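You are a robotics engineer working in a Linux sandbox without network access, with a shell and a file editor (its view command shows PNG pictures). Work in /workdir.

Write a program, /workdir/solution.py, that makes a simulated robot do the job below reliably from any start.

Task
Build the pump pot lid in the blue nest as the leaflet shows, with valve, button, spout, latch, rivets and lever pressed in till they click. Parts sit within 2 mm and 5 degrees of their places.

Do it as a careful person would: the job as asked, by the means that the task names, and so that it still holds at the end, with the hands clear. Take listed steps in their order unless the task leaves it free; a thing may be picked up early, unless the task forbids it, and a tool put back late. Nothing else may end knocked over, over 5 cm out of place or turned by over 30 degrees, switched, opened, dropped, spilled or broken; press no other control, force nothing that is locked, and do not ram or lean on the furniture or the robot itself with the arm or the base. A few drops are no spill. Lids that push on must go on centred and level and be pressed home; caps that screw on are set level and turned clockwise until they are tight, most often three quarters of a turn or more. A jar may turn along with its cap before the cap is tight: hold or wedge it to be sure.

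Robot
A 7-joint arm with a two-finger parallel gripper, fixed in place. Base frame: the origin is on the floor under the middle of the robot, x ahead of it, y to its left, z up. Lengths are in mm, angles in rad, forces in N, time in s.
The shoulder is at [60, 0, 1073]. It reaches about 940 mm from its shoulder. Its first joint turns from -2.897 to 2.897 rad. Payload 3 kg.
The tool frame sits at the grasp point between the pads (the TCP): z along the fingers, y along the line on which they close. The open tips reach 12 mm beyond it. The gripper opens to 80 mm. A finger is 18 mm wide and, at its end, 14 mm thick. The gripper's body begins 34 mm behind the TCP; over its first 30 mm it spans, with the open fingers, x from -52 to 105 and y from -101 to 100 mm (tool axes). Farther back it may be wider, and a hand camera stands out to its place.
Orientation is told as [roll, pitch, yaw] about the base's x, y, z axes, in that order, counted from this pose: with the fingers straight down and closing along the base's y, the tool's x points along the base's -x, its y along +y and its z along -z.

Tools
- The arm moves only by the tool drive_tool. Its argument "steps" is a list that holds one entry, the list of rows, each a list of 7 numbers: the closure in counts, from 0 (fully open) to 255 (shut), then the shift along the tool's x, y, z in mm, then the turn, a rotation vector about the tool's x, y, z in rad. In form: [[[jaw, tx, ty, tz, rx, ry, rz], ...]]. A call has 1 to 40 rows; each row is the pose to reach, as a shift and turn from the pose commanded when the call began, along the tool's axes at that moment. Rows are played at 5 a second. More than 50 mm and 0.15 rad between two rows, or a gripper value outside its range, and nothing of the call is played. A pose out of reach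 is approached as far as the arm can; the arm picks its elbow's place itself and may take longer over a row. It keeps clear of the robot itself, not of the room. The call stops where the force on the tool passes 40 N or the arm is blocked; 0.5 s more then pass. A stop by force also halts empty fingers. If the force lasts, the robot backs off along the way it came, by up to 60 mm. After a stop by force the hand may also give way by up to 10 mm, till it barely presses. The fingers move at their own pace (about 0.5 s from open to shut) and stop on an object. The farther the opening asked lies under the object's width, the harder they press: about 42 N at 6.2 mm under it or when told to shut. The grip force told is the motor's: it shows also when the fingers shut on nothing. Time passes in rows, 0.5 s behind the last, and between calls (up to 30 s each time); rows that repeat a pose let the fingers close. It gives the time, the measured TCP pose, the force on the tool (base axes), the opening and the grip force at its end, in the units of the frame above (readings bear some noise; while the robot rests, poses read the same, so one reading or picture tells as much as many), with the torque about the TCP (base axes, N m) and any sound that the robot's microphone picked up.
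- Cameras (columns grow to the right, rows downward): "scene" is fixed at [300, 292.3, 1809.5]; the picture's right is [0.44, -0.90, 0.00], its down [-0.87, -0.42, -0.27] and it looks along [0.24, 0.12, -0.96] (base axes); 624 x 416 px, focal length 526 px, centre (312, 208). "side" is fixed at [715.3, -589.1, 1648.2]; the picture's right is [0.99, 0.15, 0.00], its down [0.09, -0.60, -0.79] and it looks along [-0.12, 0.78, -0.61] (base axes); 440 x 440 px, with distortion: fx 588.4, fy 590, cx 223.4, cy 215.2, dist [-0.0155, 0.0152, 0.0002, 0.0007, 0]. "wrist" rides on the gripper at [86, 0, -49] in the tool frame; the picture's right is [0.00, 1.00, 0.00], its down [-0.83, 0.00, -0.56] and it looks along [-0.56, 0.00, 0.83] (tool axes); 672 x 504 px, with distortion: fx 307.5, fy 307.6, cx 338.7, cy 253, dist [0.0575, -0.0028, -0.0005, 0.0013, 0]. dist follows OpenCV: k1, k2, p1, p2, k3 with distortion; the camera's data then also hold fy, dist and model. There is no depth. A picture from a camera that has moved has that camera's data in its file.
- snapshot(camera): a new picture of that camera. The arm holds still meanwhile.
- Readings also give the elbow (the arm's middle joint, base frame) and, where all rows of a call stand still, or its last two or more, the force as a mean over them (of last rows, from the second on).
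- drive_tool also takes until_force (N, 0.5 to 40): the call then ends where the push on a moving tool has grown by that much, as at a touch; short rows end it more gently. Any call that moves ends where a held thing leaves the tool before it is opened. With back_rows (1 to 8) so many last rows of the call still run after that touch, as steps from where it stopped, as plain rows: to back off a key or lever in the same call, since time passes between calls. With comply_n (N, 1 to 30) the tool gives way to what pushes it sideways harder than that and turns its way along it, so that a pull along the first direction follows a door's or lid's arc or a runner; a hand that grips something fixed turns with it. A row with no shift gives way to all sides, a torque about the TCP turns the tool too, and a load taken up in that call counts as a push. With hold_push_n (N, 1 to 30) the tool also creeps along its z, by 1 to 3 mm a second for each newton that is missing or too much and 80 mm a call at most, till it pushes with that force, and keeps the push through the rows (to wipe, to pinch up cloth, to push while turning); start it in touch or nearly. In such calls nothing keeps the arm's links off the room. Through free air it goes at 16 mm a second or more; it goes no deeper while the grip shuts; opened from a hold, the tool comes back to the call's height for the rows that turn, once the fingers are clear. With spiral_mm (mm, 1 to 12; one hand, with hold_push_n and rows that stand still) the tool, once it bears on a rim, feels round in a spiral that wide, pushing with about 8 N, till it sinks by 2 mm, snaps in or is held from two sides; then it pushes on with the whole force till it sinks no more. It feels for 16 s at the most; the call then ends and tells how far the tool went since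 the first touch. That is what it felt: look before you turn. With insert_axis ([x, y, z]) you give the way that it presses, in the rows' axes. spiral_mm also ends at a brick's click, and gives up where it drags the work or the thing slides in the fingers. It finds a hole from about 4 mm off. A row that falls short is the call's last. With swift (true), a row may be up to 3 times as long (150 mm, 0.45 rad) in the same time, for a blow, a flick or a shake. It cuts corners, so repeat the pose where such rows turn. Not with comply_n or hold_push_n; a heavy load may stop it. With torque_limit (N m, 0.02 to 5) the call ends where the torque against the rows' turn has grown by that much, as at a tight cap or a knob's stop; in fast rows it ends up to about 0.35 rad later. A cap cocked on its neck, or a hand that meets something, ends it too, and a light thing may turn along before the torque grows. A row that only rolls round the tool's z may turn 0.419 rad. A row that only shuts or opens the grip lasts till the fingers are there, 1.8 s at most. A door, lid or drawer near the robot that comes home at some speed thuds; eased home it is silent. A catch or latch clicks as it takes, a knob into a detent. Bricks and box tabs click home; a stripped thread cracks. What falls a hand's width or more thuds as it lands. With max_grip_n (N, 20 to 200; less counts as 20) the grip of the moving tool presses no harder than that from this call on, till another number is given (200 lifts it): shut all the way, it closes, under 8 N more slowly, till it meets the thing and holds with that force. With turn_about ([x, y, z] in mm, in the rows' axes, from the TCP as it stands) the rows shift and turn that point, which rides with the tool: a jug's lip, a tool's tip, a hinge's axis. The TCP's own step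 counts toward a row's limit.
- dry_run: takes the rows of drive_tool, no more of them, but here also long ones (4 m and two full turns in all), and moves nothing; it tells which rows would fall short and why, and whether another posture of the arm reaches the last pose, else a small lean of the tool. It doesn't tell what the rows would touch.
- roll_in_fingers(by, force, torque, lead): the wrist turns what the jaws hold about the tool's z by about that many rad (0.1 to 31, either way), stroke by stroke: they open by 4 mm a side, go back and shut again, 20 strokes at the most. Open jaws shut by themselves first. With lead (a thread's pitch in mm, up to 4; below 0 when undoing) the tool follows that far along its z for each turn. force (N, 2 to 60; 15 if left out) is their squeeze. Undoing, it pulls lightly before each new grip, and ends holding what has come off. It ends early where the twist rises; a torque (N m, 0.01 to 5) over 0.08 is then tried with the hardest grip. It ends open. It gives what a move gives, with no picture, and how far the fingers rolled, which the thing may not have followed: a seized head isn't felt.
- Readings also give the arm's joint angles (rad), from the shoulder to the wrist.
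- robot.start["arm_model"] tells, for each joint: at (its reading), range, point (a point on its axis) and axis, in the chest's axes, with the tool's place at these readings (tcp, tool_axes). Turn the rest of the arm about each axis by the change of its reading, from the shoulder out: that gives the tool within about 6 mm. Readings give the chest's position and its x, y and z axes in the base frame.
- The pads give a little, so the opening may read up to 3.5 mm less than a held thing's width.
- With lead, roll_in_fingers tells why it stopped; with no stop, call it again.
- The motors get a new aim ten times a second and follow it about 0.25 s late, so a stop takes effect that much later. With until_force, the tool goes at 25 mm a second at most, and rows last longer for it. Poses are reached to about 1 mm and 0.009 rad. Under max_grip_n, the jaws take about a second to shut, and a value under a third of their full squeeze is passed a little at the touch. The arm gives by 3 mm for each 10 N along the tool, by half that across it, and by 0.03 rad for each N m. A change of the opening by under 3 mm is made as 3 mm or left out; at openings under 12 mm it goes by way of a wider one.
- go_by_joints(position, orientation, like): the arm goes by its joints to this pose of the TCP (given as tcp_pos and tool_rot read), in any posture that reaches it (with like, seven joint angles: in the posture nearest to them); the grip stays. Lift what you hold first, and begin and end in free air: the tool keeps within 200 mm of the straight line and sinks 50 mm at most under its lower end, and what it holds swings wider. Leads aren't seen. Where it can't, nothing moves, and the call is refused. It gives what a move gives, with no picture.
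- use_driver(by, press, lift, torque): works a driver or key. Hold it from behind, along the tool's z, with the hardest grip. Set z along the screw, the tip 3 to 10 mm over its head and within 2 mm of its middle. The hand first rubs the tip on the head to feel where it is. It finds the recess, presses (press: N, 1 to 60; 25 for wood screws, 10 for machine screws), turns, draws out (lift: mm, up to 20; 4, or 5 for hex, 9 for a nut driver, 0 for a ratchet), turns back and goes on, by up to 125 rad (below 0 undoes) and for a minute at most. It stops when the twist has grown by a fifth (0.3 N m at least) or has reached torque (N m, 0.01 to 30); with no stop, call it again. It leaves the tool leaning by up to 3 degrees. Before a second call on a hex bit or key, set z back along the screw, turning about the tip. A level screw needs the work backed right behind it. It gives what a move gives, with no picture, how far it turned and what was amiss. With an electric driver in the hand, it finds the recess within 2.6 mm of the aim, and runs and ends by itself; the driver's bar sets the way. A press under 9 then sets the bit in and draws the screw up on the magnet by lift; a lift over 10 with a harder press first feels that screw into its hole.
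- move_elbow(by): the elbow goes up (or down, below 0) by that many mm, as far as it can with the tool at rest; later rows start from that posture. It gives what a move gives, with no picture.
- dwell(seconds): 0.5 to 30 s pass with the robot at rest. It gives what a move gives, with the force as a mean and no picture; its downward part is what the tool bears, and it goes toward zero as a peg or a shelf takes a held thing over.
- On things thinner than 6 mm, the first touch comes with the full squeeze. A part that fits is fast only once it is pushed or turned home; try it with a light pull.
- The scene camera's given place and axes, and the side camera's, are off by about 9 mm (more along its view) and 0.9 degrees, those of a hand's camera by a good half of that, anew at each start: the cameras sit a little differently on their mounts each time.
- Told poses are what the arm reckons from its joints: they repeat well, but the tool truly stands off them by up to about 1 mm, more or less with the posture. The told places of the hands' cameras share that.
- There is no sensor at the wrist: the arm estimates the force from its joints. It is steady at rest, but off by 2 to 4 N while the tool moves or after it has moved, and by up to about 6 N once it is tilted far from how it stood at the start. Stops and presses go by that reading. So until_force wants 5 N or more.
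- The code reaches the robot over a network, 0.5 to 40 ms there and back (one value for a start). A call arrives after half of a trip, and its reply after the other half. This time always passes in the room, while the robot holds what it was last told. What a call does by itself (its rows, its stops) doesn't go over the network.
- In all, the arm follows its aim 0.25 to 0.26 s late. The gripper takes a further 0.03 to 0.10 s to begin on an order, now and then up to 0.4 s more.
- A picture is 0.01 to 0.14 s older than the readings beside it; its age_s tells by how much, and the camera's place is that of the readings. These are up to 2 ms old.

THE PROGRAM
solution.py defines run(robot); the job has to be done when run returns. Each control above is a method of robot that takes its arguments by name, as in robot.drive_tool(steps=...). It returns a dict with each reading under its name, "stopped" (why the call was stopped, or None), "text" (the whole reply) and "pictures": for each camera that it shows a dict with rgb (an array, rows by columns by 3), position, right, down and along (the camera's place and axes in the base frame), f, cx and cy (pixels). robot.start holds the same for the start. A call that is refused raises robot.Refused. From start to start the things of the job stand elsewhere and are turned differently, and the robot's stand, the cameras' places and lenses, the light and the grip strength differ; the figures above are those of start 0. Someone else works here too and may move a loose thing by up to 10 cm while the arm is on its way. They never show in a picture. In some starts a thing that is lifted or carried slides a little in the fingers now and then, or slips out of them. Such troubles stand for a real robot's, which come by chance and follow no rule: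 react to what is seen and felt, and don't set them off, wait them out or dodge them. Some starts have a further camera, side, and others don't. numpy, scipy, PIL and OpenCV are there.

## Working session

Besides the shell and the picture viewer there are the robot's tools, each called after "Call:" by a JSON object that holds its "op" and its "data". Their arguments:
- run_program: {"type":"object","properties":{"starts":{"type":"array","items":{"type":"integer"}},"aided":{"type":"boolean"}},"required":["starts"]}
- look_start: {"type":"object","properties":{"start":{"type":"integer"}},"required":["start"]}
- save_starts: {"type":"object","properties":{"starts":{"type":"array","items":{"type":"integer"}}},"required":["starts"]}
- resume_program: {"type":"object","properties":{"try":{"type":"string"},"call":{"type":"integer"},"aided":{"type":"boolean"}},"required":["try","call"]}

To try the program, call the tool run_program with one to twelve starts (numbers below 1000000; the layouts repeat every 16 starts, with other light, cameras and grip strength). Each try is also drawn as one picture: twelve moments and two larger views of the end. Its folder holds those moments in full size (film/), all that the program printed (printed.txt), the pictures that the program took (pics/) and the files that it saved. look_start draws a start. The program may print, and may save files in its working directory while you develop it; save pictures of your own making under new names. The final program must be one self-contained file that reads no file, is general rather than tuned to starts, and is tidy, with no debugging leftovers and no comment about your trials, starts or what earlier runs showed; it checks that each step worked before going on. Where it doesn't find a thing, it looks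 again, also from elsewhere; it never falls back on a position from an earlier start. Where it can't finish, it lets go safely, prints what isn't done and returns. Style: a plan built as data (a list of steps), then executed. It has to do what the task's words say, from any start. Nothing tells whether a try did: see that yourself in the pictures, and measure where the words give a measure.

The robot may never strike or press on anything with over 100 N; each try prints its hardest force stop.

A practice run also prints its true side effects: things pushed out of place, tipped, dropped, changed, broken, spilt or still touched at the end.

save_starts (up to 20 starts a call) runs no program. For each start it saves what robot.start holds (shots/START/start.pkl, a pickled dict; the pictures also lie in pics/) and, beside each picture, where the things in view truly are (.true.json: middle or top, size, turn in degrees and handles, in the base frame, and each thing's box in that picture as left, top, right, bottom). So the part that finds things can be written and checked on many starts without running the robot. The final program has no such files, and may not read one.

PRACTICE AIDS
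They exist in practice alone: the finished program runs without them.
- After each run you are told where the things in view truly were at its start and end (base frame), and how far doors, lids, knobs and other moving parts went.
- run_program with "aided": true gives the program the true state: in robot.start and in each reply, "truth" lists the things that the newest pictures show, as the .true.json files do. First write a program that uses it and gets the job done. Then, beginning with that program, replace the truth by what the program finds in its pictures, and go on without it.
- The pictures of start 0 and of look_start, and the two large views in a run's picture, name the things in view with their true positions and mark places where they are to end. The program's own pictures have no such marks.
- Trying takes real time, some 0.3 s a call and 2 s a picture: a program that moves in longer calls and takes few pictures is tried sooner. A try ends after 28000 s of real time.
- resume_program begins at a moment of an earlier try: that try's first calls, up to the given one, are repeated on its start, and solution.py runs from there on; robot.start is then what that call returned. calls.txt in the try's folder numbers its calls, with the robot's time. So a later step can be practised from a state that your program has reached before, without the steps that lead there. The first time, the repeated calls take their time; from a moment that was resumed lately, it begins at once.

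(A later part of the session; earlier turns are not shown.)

```bash
cd /workdir/dev; ls; wc -l p*.py; cat p10_geom.py p20_shape.py
```

```text
base.py
build.sh
c1.py
cal0.pkl
cal1.pkl
cal10.pkl
cal11.pkl
cal12.pkl
cal13.pkl
cal14.pkl
cal15.pkl
cal2.pkl
cal3.pkl
cal4.pkl
cal5.pkl
cal6.pkl
cal7.pkl
cal8.pkl
cal9.pkl
cam.py
d1.py
data.py
devlib.py
found0.pkl
found1.pkl
found10.pkl
found11.pkl
found12.pkl
found13.pkl
found14.pkl
found15.pkl
found2.pkl
found3.pkl
found4.pkl
found5.pkl
found6.pkl
found7.pkl
found8.pkl
found9.pkl
g1.py
g2.py
gt0.pkl
gt1.pkl
gt10.pkl
gt11.pkl
gt12.pkl
gt13.pkl
gt14.pkl
gt15.pkl
gt2.pkl
gt3.pkl
gt4.pkl
gt5.pkl
gt6.pkl
gt7.pkl
gt8.pkl
gt9.pkl
m1.py
m2.py
m3.py
m4.py
m5.py
m6.py
m7.py
mont.py
p10_geom.py
p20_shape.py
p30_view.py
p40_parts.py
p50_arm.py
p60_bench.py
p7.pkl
p70_plan.py
t1.py
t2.py
t3.py
tail_collect.py
   85 p10_geom.py
  159 p20_shape.py
  267 p30_view.py
  165 p40_parts.py
  168 p50_arm.py
  205 p60_bench.py
  225 p70_plan.py
 1274 total
import dataclasses
import functools
import itertools
import math

import cv2
import numpy as np
from scipy.spatial.transform import Rotation

# ---------------------------------------------------------------------------
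# Poses: 4 x 4 matrices, mm and rad
# ---------------------------------------------------------------------------

X, Y, Z = np.eye(3)


def pose(rotation=None, place=(0.0, 0.0, 0.0)):
    out = np.eye(4)
    if rotation is not None:
        out[:3, :3] = rotation
    out[:3, 3] = place
    return out


def shift(x, y=0.0, z=0.0):
    return pose(place=x if np.ndim(x) else (x, y, z))


def turn(vector):
    return pose(cv2.Rodrigues(np.asarray(vector, float))[0])


def level(x, y, z, yaw=0.0):
    return shift(x, y, z) @ turn(Z * yaw)


def inverse(a):
    return np.linalg.inv(a)


def apply(a, points):
    return np.asarray(points, float) @ a[:3, :3].T + a[:3, 3]


def rotvec(a):
    return Rotation.from_matrix(a[:3, :3]).as_rotvec()


def nudge(a, step):
    """The pose shifted by step[:3] and turned by step[3:] about its own origin, in the outer axes."""
    return pose(turn(step[3:])[:3, :3] @ a[:3, :3], a[:3, 3] + step[:3])


def difference(a, b):
    """The step that nudges b onto a."""
    return np.r_[a[:3, 3] - b[:3, 3], rotvec(a @ inverse(b))]


def norm(vector):
    return float(np.linalg.norm(vector))


def unit(vector):
    vector = np.asarray(vector, float)
    return vector / (np.sqrt(np.einsum("...i,...i", vector, vector))[..., None] + 1e-12)


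def wrap(angle):
    return (angle + math.pi) % math.tau - math.pi


def bearing(vector):
    return math.atan2(vector[1], vector[0])


def polar(radius, angle):
    return np.array([radius * math.cos(angle), radius * math.sin(angle), 0.0])


def align(a, b):
    """The shortest turn that brings direction a onto direction b."""
    axis = np.cross(a, b)
    if norm(axis) < 1e-9 and np.dot(a, b) < 0:
        return turn(unit(np.cross(a, X if abs(a[0]) < 0.9 else Y)) * math.pi)
    return turn(unit(axis) * math.atan2(norm(axis), np.dot(a, b)))


# ---------------------------------------------------------------------------
# Shapes: solids, and the edges that a camera sees of them
# ---------------------------------------------------------------------------

def slab_span(start, way, low, high):
    a, b = (low - start) / way, (high - start) / way
    return np.minimum(a, b), np.maximum(a, b)


def disc_span(x, y, way_x, way_y, radius):
    a = way_x * way_x + way_y * way_y
    b = x * way_x + y * way_y
    root = np.sqrt(np.maximum(b * b - a * (x * x + y * y - radius * radius), 0.0))
    return (-b - root) / a, (-b + root) / a


class Shape:
    """Upright tubes and boxes. Edges carry a sign: +1 where their inner side is the darker one.

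    blur is the margin by which the solids are grown where they hide another thing.
    """

    def __init__(self, blur=-0.4, see_through=False):
        self.blur, self.see_through = blur, see_through
        self.tubes, self.boxes = np.zeros((0, 6)), np.zeros((0, 6))
        self.flanks, self.edges = np.zeros((0, 4)), np.zeros((0, 7))

    def _add(self, points, tangents, sign):
        self.edges = np.vstack([self.edges, np.c_[points, tangents, np.full(len(points), sign)]])
        return self

    def ring(self, radius, z, at=(0, 0), sign=0, count=None):
        angles = np.linspace(0, math.tau, count or int(np.clip(radius * 3, 16, 96)), endpoint=False)
        c, s = np.cos(angles), np.sin(angles)
        return self._add(np.c_[at[0] + radius * c, at[1] + radius * s, z + 0 * c], np.c_[-s, c, 0 * c], sign)

    def line(self, a, b, sign=0, count=None):
        a, b = np.array(a, float), np.array(b, float)
        count = count or int(np.clip(norm(b - a) / 1.5, 4, 30))
        share = (np.arange(count) + 1.0)[:, None] / (count + 1)
        return self._add(a + share * (b - a), np.tile(unit(b - a), (count, 1)), sign)

    def outline(self, corners, z, sign=0, count=None):
        for a, b in zip(corners, corners[1:]):
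            self.line((*a, z), (*b, z), sign, count)
        return self

    def frame(self, x0, x1, y0, y1, z, sign=0, count=None):
        return self.outline([(x0, y0), (x1, y0), (x1, y1), (x0, y1), (x0, y0)], z, sign, count)

    def flank(self, radius, z0, z1, at=(0, 0), count=None):
        heights = np.linspace(z0, z1, (count or int(np.clip((z1 - z0) / 1.2, 3, 16))) + 2)[1:-1]
        self.flanks = np.vstack([self.flanks, [(at[0], at[1], z, radius) for z in heights]])
        return self

    def tube(self, radius, z0, z1, at=(0, 0), bore=0.0):
        self.tubes = np.vstack([self.tubes, (at[0], at[1], radius, bore, z0, z1)])
        return self

    def box(self, x0, x1, y0, y1, z0, z1):
        self.boxes = np.vstack([self.boxes, (x0, x1, y0, y1, z0, z1)])
        return self

    def block(self, x0, x1, y0, y1, z0, z1, count=None):
        """A box with all of its edges."""
        self.frame(x0, x1, y0, y1, z0, count=count).frame(x0, x1, y0, y1, z1, count=count)
        for x, y in ((x0, y0), (x1, y0), (x1, y1), (x0, y1)):
            self.line((x, y, z0), (x, y, z1), count=count)
        return self.box(x0, x1, y0, y1, z0, z1)

    def hulls(self):
        return list(self.skins(25.0))

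    def bounds(self):
        points = np.vstack(self.hulls)
        return points.min(0), points.max(0)

    def contour(self, eye):
        """Rows of point, tangent and sign for all edges and for the flanks as seen from the eye."""
        x, y, z, radius = self.flanks.T
        middle = np.arctan2(eye[1] - y, eye[0] - x)
        spread = np.arccos(np.minimum(radius / (np.hypot(eye[0] - x, eye[1] - y) + 1e-9), 1))
        rows = np.zeros((2, len(x), 7))
        for side, angle in zip(rows, (middle - spread, middle + spread)):
            side[:, 0], side[:, 1] = x + radius * np.cos(angle), y + radius * np.sin(angle)
            side[:, 2], side[:, 5] = z, 1.0
        return np.concatenate([self.edges, *rows])

    def may_hide(self, centre, radius, eye):
        """Whether the solids come near the way from the eye to a ball."""
        low, high = self.bounds
        near, far = slab_span(centre, eye - centre + 1e-9, low - radius - 1, high + radius + 1)
        return not self.see_through and max(near.max(), 0) < min(far.min(), 1)

    def hides(self, points, eye, grow=-0.15):
        """Which points have some of the solids, grown by a margin, between them and the eye."""
        hidden = np.zeros(len(points), bool)
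        starts, ways = points.T, unit(eye - points).T + 1e-9
        if len(self.boxes):
            near, far = 0.0, np.inf
            for start, way, (low, high) in zip(starts, ways, self.boxes.T.reshape(3, 2, -1, 1)):
                enter, leave = slab_span(start, way, low - grow, high + grow)
                near, far = np.maximum(near, enter), np.minimum(far, leave)
            hidden |= (far - near > 0.05).any(0)
        if len(self.tubes):
            x, y, radius, bore, z0, z1 = self.tubes.T[..., None]
            near, far = slab_span(starts[2], ways[2], z0 - grow, z1 + grow)
            enter, leave = disc_span(starts[0] - x, starts[1] - y, ways[0], ways[1], radius + grow)
            near, far = np.maximum(np.maximum(near, enter), 0), np.minimum(far, leave)
            enter, leave = disc_span(starts[0] - x, starts[1] - y, ways[0], ways[1], (bore - grow) * (bore > 0))
            hollow = np.maximum(np.minimum(far, leave) - np.maximum(near, enter), 0)
            hidden |= (far - near - hollow > 0.05).any(0)
        return hidden

    def distance(self, points):
        """How far each point is from the solids; below 0 inside."""
        x0, x1, y0, y1, z0, z1 = self.boxes.T[..., None]
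        x, y, radius, bore, bottom, top = self.tubes.T[..., None]
        px, py, pz = points.T
        r = np.hypot(px - x, py - y)
        gaps = np.concatenate([[np.maximum(x0 - px, px - x1), np.maximum(y0 - py, py - y1), np.maximum(z0 - pz, pz - z1)],
                               [r - radius, np.where(bore > 0, bore - r, -np.inf), np.maximum(bottom - pz, pz - top)]], 1)
        return (np.sqrt((np.maximum(gaps, 0) ** 2).sum(0)) + np.minimum(gaps.max(0), 0)).min(0)

    def height(self, points):
        """The top of the solids over each point; 0 beside them."""
        px, py, top = points[..., 0], points[..., 1], np.zeros(points.shape[:-1])
        for x0, x1, y0, y1, _, z1 in self.boxes:
            top = np.maximum(top, z1 * ((px > x0) & (px < x1) & (py > y0) & (py < y1)))
        for x, y, radius, bore, _, z1 in self.tubes:
            r = np.hypot(px - x, py - y)
            top = np.maximum(top, z1 * ((r >= bore) & (r < radius)))
        return top

    def skins(self, pitch):
        """For each solid, points on its surface about pitch apart."""
        def spaced(low, high):
            return np.linspace(low, high, int(math.ceil((high - low) / pitch)) + 1)

        for low, high in zip(self.boxes[:, ::2], self.boxes[:, 1::2]):
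            grid = np.stack(np.meshgrid(*map(spaced, low, high)), -1).reshape(-1, 3)
            yield grid[(np.isclose(grid, low) | np.isclose(grid, high)).any(1)]
        for x, y, radius, _, z0, z1 in self.tubes:
            angles = np.linspace(0, math.tau, 4 * max(4, int(math.ceil(radius * 1.6 / pitch))), endpoint=False)
            yield np.vstack([np.c_[x + radius * np.cos(angles), y + radius * np.sin(angles), z + 0 * angles]
                             for z in spaced(z0, z1)])

    def skin(self, pitch):
        return np.vstack(list(self.skins(pitch)))

    def crust(self):
        """Points on all faces of the solids, under a millimetre apart."""
        faces = [Shape().tube(ring, z, z, (x, y)).skin(0.8) for x, y, radius, bore, *ends in self.tubes
                 for ring in np.arange(bore, radius, 0.8) for z in ends]
        return np.vstack([self.skin(0.8), *faces])
```

```bash
cd /workdir/dev; cat p30_view.py p40_parts.py
```

```text
# ---------------------------------------------------------------------------
# Pictures, and fitting shapes to their edges
# ---------------------------------------------------------------------------

class View:
    """One picture with its camera. mount is how the camera truly sits against its told pose."""

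    def __init__(self, picture, mount=None):
        self.rgb = np.asarray(picture["rgb"], np.float32)
        self.tone = cv2.GaussianBlur(16.0 * np.sqrt(self.rgb + 8.0), (0, 0), 0.6)
        axes = Rotation.from_matrix(np.array([picture[k] for k in ("right", "down", "along")], float).T)
        self.told = pose(axes.as_matrix(), picture["position"])
        self.pose = self.told if mount is None else self.told @ mount
        self.focal = np.array([picture["f"], picture.get("fy", picture["f"])], float)
        self.centre = np.array([picture["cx"], picture["cy"]], float)
        self.dist = np.array(picture.get("dist", np.zeros(5)), float)
        self.fingers = []

    @property
    def eye(self):
        return self.pose[:3, 3]

    def project(self, points, camera=None):
        camera = self.pose if camera is None else camera
        local = (points - camera[:3, 3]) @ camera[:3, :3]
        depth = np.maximum(local[..., 2], 0.5 * np.hypot(local[..., 0], local[..., 1]) + 1e-6)
        x, y = local[..., 0] / depth, local[..., 1] / depth
        k1, k2, p1, p2, k3 = self.dist
        r2 = x * x + y * y
        gain = 1 + r2 * (k1 + r2 * (k2 + r2 * k3)) + 2 * (p1 * y + p2 * x)
        pixels = np.empty(np.shape(x) + (2,))
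        pixels[..., 0] = (x * gain + p2 * r2) * self.focal[0] + self.centre[0]
        pixels[..., 1] = (y * gain + p1 * r2) * self.focal[1] + self.centre[1]
        return pixels

    def rays(self, pixels):
        matrix = np.array([[self.focal[0], 0, self.centre[0]], [0, self.focal[1], self.centre[1]], [0, 0, 1]])
        flat = cv2.undistortPoints(np.asarray(pixels, float).reshape(-1, 1, 2), matrix, self.dist).reshape(-1, 2)
        return np.c_[flat, np.ones(len(flat))] @ self.pose[:3, :3].T

    def on_level(self, pixels, z):
        rays = self.rays(pixels)
        return self.eye + rays * (z - self.eye[2]) / rays[:, 2:]

    def within(self, pixels, margin=5):
        x, y, (rows, columns) = pixels[..., 0], pixels[..., 1], self.rgb.shape[:2]
        return (x > margin) & (y > margin) & (x < columns - 1 - margin) & (y < rows - 1 - margin)

    def sample(self, pixels, image=None):
        flat = pixels.reshape(-1, 2).astype(np.float32)
        grid = np.concatenate([flat, np.zeros((256 - len(flat) % 256, 2), np.float32)]).reshape(-1, 256, 2)
        image = self.tone if image is None else image
        values = cv2.remap(image, grid, None, cv2.INTER_LINEAR, borderMode=cv2.BORDER_REPLICATE)
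        return values.reshape(grid.shape[0] * 256, -1)[:len(flat)].reshape(pixels.shape[:-1] + image.shape[2:])

    def uncovered(self, others):
        """The picture's mask of what neither the fingers nor the other things may cover."""
        mask = np.ones(self.rgb.shape[:2], np.float32)
        for shape, where in (*others, *self.fingers):
            for points in shape.hulls:
                hull = cv2.convexHull(np.rint(self.project(apply(where, points))).astype(np.int32))
                cv2.fillConvexPoly(mask, hull, 0.0)
        return cv2.erode(mask, np.ones((3, 3)))

    def in_the_way(self, others, centre, radius):
        """Those of the other things and the fingers that may hide something of a ball."""
        return [(shape, where) for shape, where in (*others, *self.fingers)
                if shape.may_hide((centre - where[:3, 3]) @ where[:3, :3], radius, (self.eye - where[:3, 3]) @ where[:3, :3])]

    def open_to(self, points, screens):
        """Which points lie in the picture with none of the screens before them."""
        seen = self.within(self.project(points))
        for shape, where in screens:
            back = inverse(where)
            seen &= ~shape.hides(apply(back, points), apply(back, self.eye), shape.blur)
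        return seen

    def visible(self, shape, placed, screens=()):
        """The shape's edge rows that this picture shows."""
        eye = apply(inverse(placed), self.eye)
        rows = shape.contour(eye)
        rows = rows[~shape.hides(rows[:, :3], eye)]
        return rows[self.open_to(apply(placed, rows[:, :3]), screens)]

    def trace(self, rows, placed):
        """Pixels and outward normals of edge rows."""
        pixels = self.project(apply(placed, rows[:, :3]))
        along = unit(self.project(apply(placed, rows[:, :3] + 0.2 * rows[:, 3:6])) - pixels)
        return pixels, np.c_[-along[:, 1], along[:, 0]]

    def find_edges(self, pixels, normals, signs, reach):
        """For each pixel the offset along its normal of the likeliest edge, and that edge's weight."""
        offsets = np.arange(-reach - 1.5, reach + 1.6, 0.5)
        along = np.c_[normals[:, 1], -normals[:, 0]]
        spots = (pixels[:, None, None] + offsets[None, :, None, None] * normals[:, None, None]
                 + np.array([-1.2, 0, 1.2])[None, None, :, None] * along[:, None, None])
        profile = self.sample(spots).mean(2)
        slope = profile[:, 2:] - profile[:, :-2]
        strength = np.linalg.norm(slope, axis=2)
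        strength[slope.sum(2) * signs[:, None] < 0] = 0.0
        left, middle, right = strength[:, :-2], strength[:, 1:-1], strength[:, 2:]
        merit = np.where((middle >= left) & (middle > right), middle, 0.0)
        merit = merit * np.exp(-0.5 * (offsets[2:-2] / (0.7 * reach)) ** 2)
        best = (np.arange(len(pixels)), merit.argmax(1))
        bend = np.minimum(left[best] - 2 * middle[best] + right[best], -1e-6)
        offset = offsets[2:-2][best[1]] + 0.25 * np.clip((left[best] - right[best]) / bend, -2, 2)
        return offset, ramp(middle[best], 2.5, 9.0) * (merit[best] > 0)


def ramp(value, low, high):
    return np.clip((value - low) / (high - low), 0.0, 1.0)


def colour_share(rgb, colour):
    """How much, from 0 to 1, each pixel is of the named colour."""
    r, g, b = np.moveaxis(rgb, -1, 0)
    high, low = rgb.max(-1), rgb.min(-1)
    scale = high + 15.0
    if colour == "red":
        return ramp((r - np.maximum(g, b)) / scale, 0.2, 0.36)
    if colour == "yellow":
        return ramp((np.minimum(r, g + 20) - b) / scale, 0.2, 0.36) * ramp(g / (r + 1), 0.55, 0.7)
    if colour == "blue":
        return ramp((b - r) / scale, 0.14, 0.28) * ramp((b - g) / scale, 0.0, 0.1)
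    if colour == "green":
        return ramp((g - np.maximum(r, b)) / scale, 0.15, 0.28) * ramp((r - b) / scale, -0.14, -0.07) * ramp(g, 50, 80)
    if colour == "bench":
        return ramp((g - r) / scale, 0.04, 0.11) * ramp((g - b) / scale, -0.06, 0.0)
    if colour == "dark":
        return ramp((g - r) / scale, 0.16, 0.07) * ramp(high, 125, 85) * ramp((high - low) / scale, 0.32, 0.2)
    if colour == "wire":
        return ramp((g - r) / scale, 0.22, 0.1) * ramp(low, 45, 80)
    if colour == "grey":
        return ramp((high - low) / scale, 0.3, 0.2) * ramp((g - np.maximum(r, b)) / scale, 0.08, 0.03) * ramp(low, 30, 55)
    return ramp((high - low) / scale, 0.28, 0.16) * ramp(low, 75, 120)


def adjust(sights, spread, reaches):
    """Finds the state that lays model edges on picture edges.

    sights(state) lists (view, camera pose, shape, shape's pose, things in the way);
    spread is how far each entry of the state is expected to be from 0.
    """
    spread = np.asarray(spread, float)
    state = np.zeros(len(spread))
    for reach in reaches:
        marks = []
        for view, camera, shape, placed, screens in sights(state):
            view.pose = camera
            rows = view.visible(shape, placed, screens)
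            if len(rows) == 0:
                marks.append(None)
                continue
            pixels, normals = view.trace(rows, placed)
            offset, weight = view.find_edges(pixels, normals, rows[:, 6], reach)
            marks.append((rows[:, :3], pixels + offset[:, None] * normals, normals, weight))
        if all(mark is None for mark in marks):
            break

        def misses(at):
            return np.concatenate([((view.project(apply(placed, mark[0]), camera) - mark[1]) * mark[2]).sum(1)
                                   for (view, camera, _, placed, _), mark in zip(sights(at), marks) if mark])

        weight = np.concatenate([mark[3] for mark in marks if mark])
        miss = misses(state)
        slopes = np.stack([misses(state + step) - miss for step in np.eye(len(state)) * 1e-4], 1) / 1e-4
        change = np.zeros(len(state))
        for width in (0.8, 0.5, 0.3, 0.25):
            trust = weight / (1 + ((miss + slopes @ change) / (width * reach)) ** 2) / (0.3 * reach + 0.5) ** 2
            change = -np.linalg.solve(slopes.T @ (slopes * trust[:, None]) + np.diag(spread ** -2.0),
                                      slopes.T @ (trust * miss) + state / spread ** 2)
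        state = state + change
    return state


def fit(views, part, placed, spread, others=(), reaches=(5, 3, 2, 2), axes=None):
    """The part's pose, refined; spread holds for shifts and turns about its middle, in the given axes."""
    pivot = pose(None if axes is None else axes[:3, :3], apply(placed, part.middle))
    held = inverse(pivot) @ placed
    screens = [view.in_the_way(others, pivot[:3, 3], part.radius + 5) for view in views]

    def moved(state):
        return pivot @ nudge(np.eye(4), state) @ held

    def sights(state):
        where = moved(state)
        return [(view, view.pose, part.shape, where, hiding) for view, hiding in zip(views, screens)]

    return moved(adjust(sights, spread, reaches))


def agreement(views, part, placed, others=()):
    """How well, from 0 to 1, the pictures show the part there: its edges times its colours."""
    edges, colours = [], []
    for view in views:
        screens = view.in_the_way(others, apply(placed, part.middle), part.radius)
        rows = view.visible(part.shape, placed, screens)
        if len(rows) < 12:
            continue
        offset, weight = view.find_edges(*view.trace(rows, placed), rows[:, 6], 2)
        edges.append(weight * np.exp(-0.5 * (offset / 0.9) ** 2))
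        for colour, points in part.paint:
            points = apply(placed, points)
            pixels = view.project(points[view.open_to(points, screens)])
            if len(pixels):
                colours.append(colour_share(view.sample(pixels, view.rgb), colour))
    if not edges or not colours:
        return 0.0
    return float(np.concatenate(edges).mean() * np.concatenate(colours).mean())


def edge_maps(tone):
    """For eight directions, how much of an edge facing that way lies at or beside each pixel."""
    gx, gy = (cv2.Sobel(tone, cv2.CV_32F, *order, scale=0.125) for order in ((1, 0), (0, 1)))
    xx, xy, yy = (gx * gx).sum(2), (gx * gy).sum(2), (gy * gy).sum(2)
    strength = ramp(np.sqrt(xx + yy), 1.2, 6.0)
    maps = []
    for angle in np.arange(8) * math.pi / 8:
        c, s = math.cos(angle), math.sin(angle)
        facing = ((c * c * xx + 2 * c * s * xy + s * s * yy) / (xx + yy + 1e-6)) ** 4
        maps.append(cv2.GaussianBlur((strength * facing).astype(np.float32), (0, 0), 0.7))
    return np.array(maps)


def match(view, part, guesses, radius, others=(), keep=4):
    """Slides each guessed pose across the picture by up to radius; gives the best as (merit, pose)."""
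    middle = apply(guesses[0], part.middle)
    screens = view.in_the_way(others, middle, part.radius)
    per_mm = view.focal[0] / norm(middle - view.eye)
    zoom = min(1.0, max(22.0, 0.45 * part.radius) / (part.radius * per_mm))
    slide = int(math.ceil(radius * per_mm * zoom))
    half = slide + int(1.6 * part.radius * per_mm * zoom) + 4
    side = 2 * half + 1
    corner = view.project(middle) - half / zoom
    grid = corner + np.stack(np.meshgrid(*[np.arange(side)] * 2), -1) / zoom
    inside = view.within(grid, 0)
    maps = (edge_maps(view.sample(grid, cv2.GaussianBlur(view.tone, (0, 0), 0.4 / zoom))) * inside).ravel()
    rgb = view.sample(grid, view.rgb)
    shares = {colour: (colour_share(rgb, colour) * inside).ravel() for colour, _ in part.paint}
    steps = np.stack(np.meshgrid(*[np.arange(-slide, slide + 1)] * 2), -1).reshape(-1, 2)
    steps = steps[np.hypot(*steps.T) <= slide + 0.5]
    strides = steps[:, 1] * side + steps[:, 0]

    def cells(pixels):
        spot = np.clip(np.rint((pixels - corner) * zoom).astype(int), slide, side - 1 - slide)
        return (spot[:, 1] * side + spot[:, 0])[:, None]

    found = []
    for guess in guesses:
        colours = np.concatenate([shares[colour][cells(view.project(apply(guess, points))) + strides]
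                                  for colour, points in part.paint]).mean(0)
        worth = np.flatnonzero(colours > max(0.25, colours.max() - 0.45))
        rows = view.visible(part.shape, guess, screens) if len(worth) else ()
        if len(rows) < 12:
            continue
        pixels, normals = view.trace(rows[::1 + len(rows) // 130], guess)
        facing = np.rint(np.arctan2(normals[:, 1], normals[:, 0]) * 8 / math.pi).astype(int) % 8
        merit = maps[facing[:, None] * side * side + cells(pixels) + strides[worth]].mean(0) * colours[worth]
        found.append((merit.max(), guess, steps[worth[merit.argmax()]] / zoom))
    chosen = []
    for merit, guess, step in sorted(found, key=lambda entry: -entry[0]):
        if len(chosen) < keep and all(part.angle_between(guess, other) > 0.35 for _, other in chosen):
            middle = apply(guess, part.middle)
            chosen.append((merit, shift(view.on_level(view.project(middle) + step, middle[2])[0] - middle) @ guess))
    return chosen


# ---------------------------------------------------------------------------
# The jig, the rack and the parts. Each part's z points up once it is built in,
# and its -y toward the spout.
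# ---------------------------------------------------------------------------

PLATE_TOP, NEST_TOP, RACK_TOP = 8.0, 26.0, 30.2
RIVET_PLACES = [polar(42, math.radians(degrees))[:2] for degrees in (60, 180, 300)]
RACK_HOLES = [(-77, -22), (-37, -22), (3, -22)]


def circle_points(radius, z, count=12):
    return np.array([polar(radius, k * math.tau / count) + Z * z for k in range(count)])


def line_points(a, b, count=6):
    return np.linspace(np.array(a, float), np.array(b, float), count)


class Part:
    """A shape with its colours and the ways in which it rests on a flat top.

    rests are turns of the part; the first is the way in which it usually lies.
    """

    def __init__(self, name, shape, paint, rests=(np.eye(4),), round_=False, pegged=False):
        self.name, self.shape, self.paint, self.round, self.pegged = name, shape, paint, round_, pegged
        self.skin = shape.skin(3.0)
        self.middle = (self.skin.min(0) + self.skin.max(0)) / 2
        self.radius = float(np.linalg.norm(self.skin - self.middle, axis=1).max())
        self.rests = []
        for rest in rests:
            middle = apply(rest, self.middle)
            self.rests.append(shift(-middle[0], -middle[1], -apply(rest, self.skin)[:, 2].min()) @ rest)

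    def crust(self):
        return self.shape.crust()

    def angle_between(self, a, b):
        if self.round:
            return math.acos(np.clip(a[:3, 2] @ b[:3, 2], -1, 1))
        return norm(rotvec(a @ inverse(b)))

    def resting_poses(self, place, in_hole=False):
        """All the ways to rest with its middle over this place of a top, or to stand in a hole there."""
        rests = self.rests + [shift(-self.middle[0], -self.middle[1])] * int(in_hole)
        count = 36 if self.radius < 40 else 60
        return [level(*place, yaw) @ rest for rest in rests
                for yaw in ([0.0] if self.round and abs(rest[2, 2]) > 0.9 else np.arange(count) * math.tau / count)]


UPRIGHT, UPSIDE_DOWN = np.eye(4), turn(X * math.pi)
ON_FRONT, ON_BACK = turn(X * math.pi / 2), turn(X * -math.pi / 2)
ON_RIGHT, ON_LEFT = turn(Y * math.pi / 2), turn(Y * -math.pi / 2)


def make_jig():
    shape = Shape().box(-62, 62, -98, 58, 0, PLATE_TOP).frame(-61.7, 61.7, -97.8, 57.6, PLATE_TOP)
    shape.tube(46, PLATE_TOP, NEST_TOP - 0.7, bore=22.6).ring(46, NEST_TOP - 0.7).ring(46, PLATE_TOP + 0.05)
    shape.flank(46, 9, 25).ring(22.6, PLATE_TOP + 0.05)
    for x in (-17, 17):
        shape.tube(4.5, PLATE_TOP, 47, (x, -68)).flank(4.45, 12, 42, (x, -68), 10)
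    plate = np.array([(x, y, PLATE_TOP) for x in (-54, -40, 40, 54) for y in (-80, -60, 44)])
    return Part("jig", shape, [("blue", circle_points(34, NEST_TOP)), ("pale", plate)])


def make_rack():
    shape = Shape().box(-99, 99, -42, 42, 0, RACK_TOP).box(-102, 102, -45, 45, 0, 4)
    shape.frame(-98.9, 98.9, -41.9, 41.9, RACK_TOP).frame(6.35, 27.65, 17, 23, RACK_TOP, 1)
    for at, radius in [(hole, 3.45) for hole in RACK_HOLES] + [((71, -12), 4.95), ((71, 4), 3.45)]:
        shape.ring(radius, RACK_TOP, at, 1, 20)
    top = np.array([(x, y, RACK_TOP) for x in (-57, -15, 45, 88) for y in (-33, -5, 33)])
    return Part("rack", shape, [("grey", top)])


def make_housing():
    shape = Shape().tube(51.7, 18, 58, bore=49.3).tube(51.7, 18, 20).tube(22, 0, 18).tube(11.7, 20, 28, bore=4.5)
    shape.ring(51.4, 58).ring(49.3, 58, sign=1).flank(51.8, 22, 55).ring(11.6, 28.05, sign=-1).ring(30.1, 23.7, count=40)
    for at in RIVET_PLACES:
        shape.tube(7, 20, 58, at, bore=4.2).ring(7, 58.05, at, -1, 24).ring(3.35, 57, at, 1, 14)
    shape.box(-12, 12, -91, -51, 22, 38).outline([(-12, -55), (-12, -90.9), (12, -90.9), (12, -55)], 38.05, count=16)
    shape.ring(4.8, 38.05, (0, -81), 1, 20).ring(3.35, 38.05, (0, -65), 1, 16)
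    shape.line((-12, -91, 22), (-12, -55, 22), count=8).line((12, -91, 22), (12, -55, 22), count=8)
    shape.box(-12.8, 12.8, 51, 63.5, 22, 48).outline([(12.8, 53), (12.8, 63.5), (-12.8, 63.5), (-12.8, 53)], 48.05, count=10)
    shape.frame(-10.5, 10.5, 55.3, 61.6, 48.05, 1, 7)
    body = np.vstack([circle_points(46, 45), circle_points(25, 25, 8), line_points((0, -58, 30), (0, -86, 30), 8)])
    return Part("housing", shape, [("dark", body)])


def make_cover():
    shape = Shape().tube(55, 0, 7.5, bore=52.3).tube(55, 7.5, 9.6, bore=26.2).tube(29.4, 9.6, 28.4, bore=26.2)
    shape.ring(55, 9.5).ring(55, 0.7).ring(29.4, 28.3).ring(26.2, 28.3).flank(29.4, 12, 27, count=8).ring(26.2, 8.7, sign=1)
    for at in RIVET_PLACES:
        shape.ring(3.3, 10.1, at, 1, 20)
    shape.frame(38.85, 45.15, -3.15, 3.15, 10.1, 1, 6)
    shape.outline([(0, -50.2), (5.6, -37), (-5.6, -37), (0, -50.2)], 10.1, -1, 12)
    arrow = np.array([(x, y, 10.1) for x, y in ((0, -39), (0, -41), (0, -43), (-1.5, -39.5), (1.5, -39.5))])
    return Part("cover", shape, [("blue", circle_points(49, 10, 14)), ("pale", arrow)])


def make_valve():
    shape = Shape().tube(9, 0, 11.2).tube(7.5, 11.2, 12.7).tube(4.5, -10, 0)
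    shape.ring(9, 0.05).ring(9, 11.2).ring(7.5, 12.7).ring(2.1, 12.7, sign=1, count=10).flank(9, 0, 11).flank(4.5, -9, 0)
    shape.ring(3.7, -10)
    return Part("valve", shape, [("green", circle_points(5, 6, 8))], [ON_RIGHT, UPSIDE_DOWN], True, True)


def make_spring():
    shape = Shape(see_through=True).tube(16.4, 1.4, 30.6, bore=14.2).tube(15.5, 0, 32, bore=15.1)
    shape.ring(16.5, 31, sign=-1).ring(14.1, 31, sign=1).ring(16.5, 1, sign=-1).ring(14.1, 1, sign=1)
    return Part("spring", shape, [("wire", np.vstack([circle_points(15.3, 30.8, 24), circle_points(15.3, 1.2, 8)]))],
                [UPRIGHT, ON_RIGHT], True)


def make_bellows():
    shape = Shape().tube(28, 0, 39.2).ring(28, 39).ring(28, 1.2).flank(28, 3, 37).ring(12.3, 39.6, sign=1)
    return Part("bellows", shape, [("pale", np.vstack([circle_points(21, 38), circle_points(24, 10, 8)]))],
                [UPRIGHT, ON_RIGHT], True)


def make_button():
    shape = Shape().tube(25, 0, 18.6).tube(18, 18.6, 21.7).tube(11.5, -7, 0)
    shape.ring(25.1, 18.6).ring(25.1, 0.3).flank(25.1, 1, 18, count=8).ring(17.8, 21.8)
    shape.ring(11.5, -7).flank(11.5, -7, 0)
    return Part("button", shape, [("grey", circle_points(21.5, 19))], [UPRIGHT, ON_RIGHT, UPSIDE_DOWN], True)


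def make_spout():
    shape = Shape().box(-11, 11, -3.5, 24, 0, 12).box(-5, 5, -9, -3.5, 0, 12)
    shape.tube(4.5, -23.3, 0).tube(3.2, -24.8, -23.3).flank(4.5, -23, -1).ring(3.1, -24.8)
    shape.tube(3, -9.6, 0, (0, 16)).tube(1.9, -10.8, -9.6, (0, 16)).flank(3, -9.6, -0.5, (0, 16)).ring(1.9, -10.8, (0, 16))
    shape.ring(4.5, -23.3).ring(3, -9.6, (0, 16), count=10)
    for x in (-11, 11):
        shape.line((x, -2, 0.3), (x, 23, 0.3), count=9).line((x, -2, 11.7), (x, 23, 11.7), count=9)
        shape.line((x, 23.6, 0), (x, 23.6, 12), count=5)
    pins = np.vstack([line_points((0, 0, -8), (0, 0, -22)), line_points((0, 16, -5), (0, 16, -9), 3)])
    return Part("spout", shape, [("pale", pins)], [ON_RIGHT, ON_LEFT, UPSIDE_DOWN, ON_BACK], pegged=True)


def make_latch():
    shape = Shape().block(-9.9, 9.9, -2.4, 2.4, -27, 0).block(-11.6, 11.6, -2.4, 10.7, 0, 12.5)
    body = np.vstack([line_points((x, 0, -24), (x, 0, -3), 4) for x in (-6, 6)] + [line_points((-8, 4, 6), (8, 4, 6), 4)])
    return Part("latch", shape, [("red", body)], [ON_FRONT, ON_BACK, ON_RIGHT, ON_LEFT, UPSIDE_DOWN], pegged=True)


def make_rivet():
    shape = Shape().tube(6.5, 0, 8.4).tube(4.9, 8.4, 10.1).tube(3, -12.5, 0).tube(1.6, -14.1, -12.5)
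    shape.flank(6.5, 0, 8.4, count=8).ring(6.5, 0, count=24).ring(4.9, 10.1).ring(6.5, 8.4, count=12)
    shape.flank(3, -12.5, 0, count=10).ring(1.6, -14.1, count=10)
    body = np.vstack([line_points((0, 0, -11), (0, 0, -3), 4), circle_points(3, 5, 5)])
    return Part("rivet", shape, [("pale", body)], [ON_RIGHT, UPSIDE_DOWN], True, True)


def make_lever():
    shape = Shape().tube(7.5, 0, 12.4).tube(6.1, 12.4, 13.9).ring(7.5, 0.05).ring(7.5, 12.4).ring(6.1, 13.9)
    shape.flank(7.5, 0, 12.4).block(-4, 4, -22.2, -6.5, 0.8, 10.2).block(-2.9, 2.9, -2.9, 2.9, -9, 0, 3)
    body = np.vstack([circle_points(4, 7, 6), line_points((0, -9, 6), (0, -19, 6), 4)])
    return Part("lever", shape, [("yellow", body)], [ON_RIGHT, ON_LEFT, UPSIDE_DOWN], pegged=True)


JIG, RACK = make_jig(), make_rack()
HOUSING, VALVE, SPRING, BELLOWS, BUTTON = make_housing(), make_valve(), make_spring(), make_bellows(), make_button()
SPOUT, LATCH, COVER, RIVET, LEVER = make_spout(), make_latch(), make_cover(), make_rivet(), make_lever()
```

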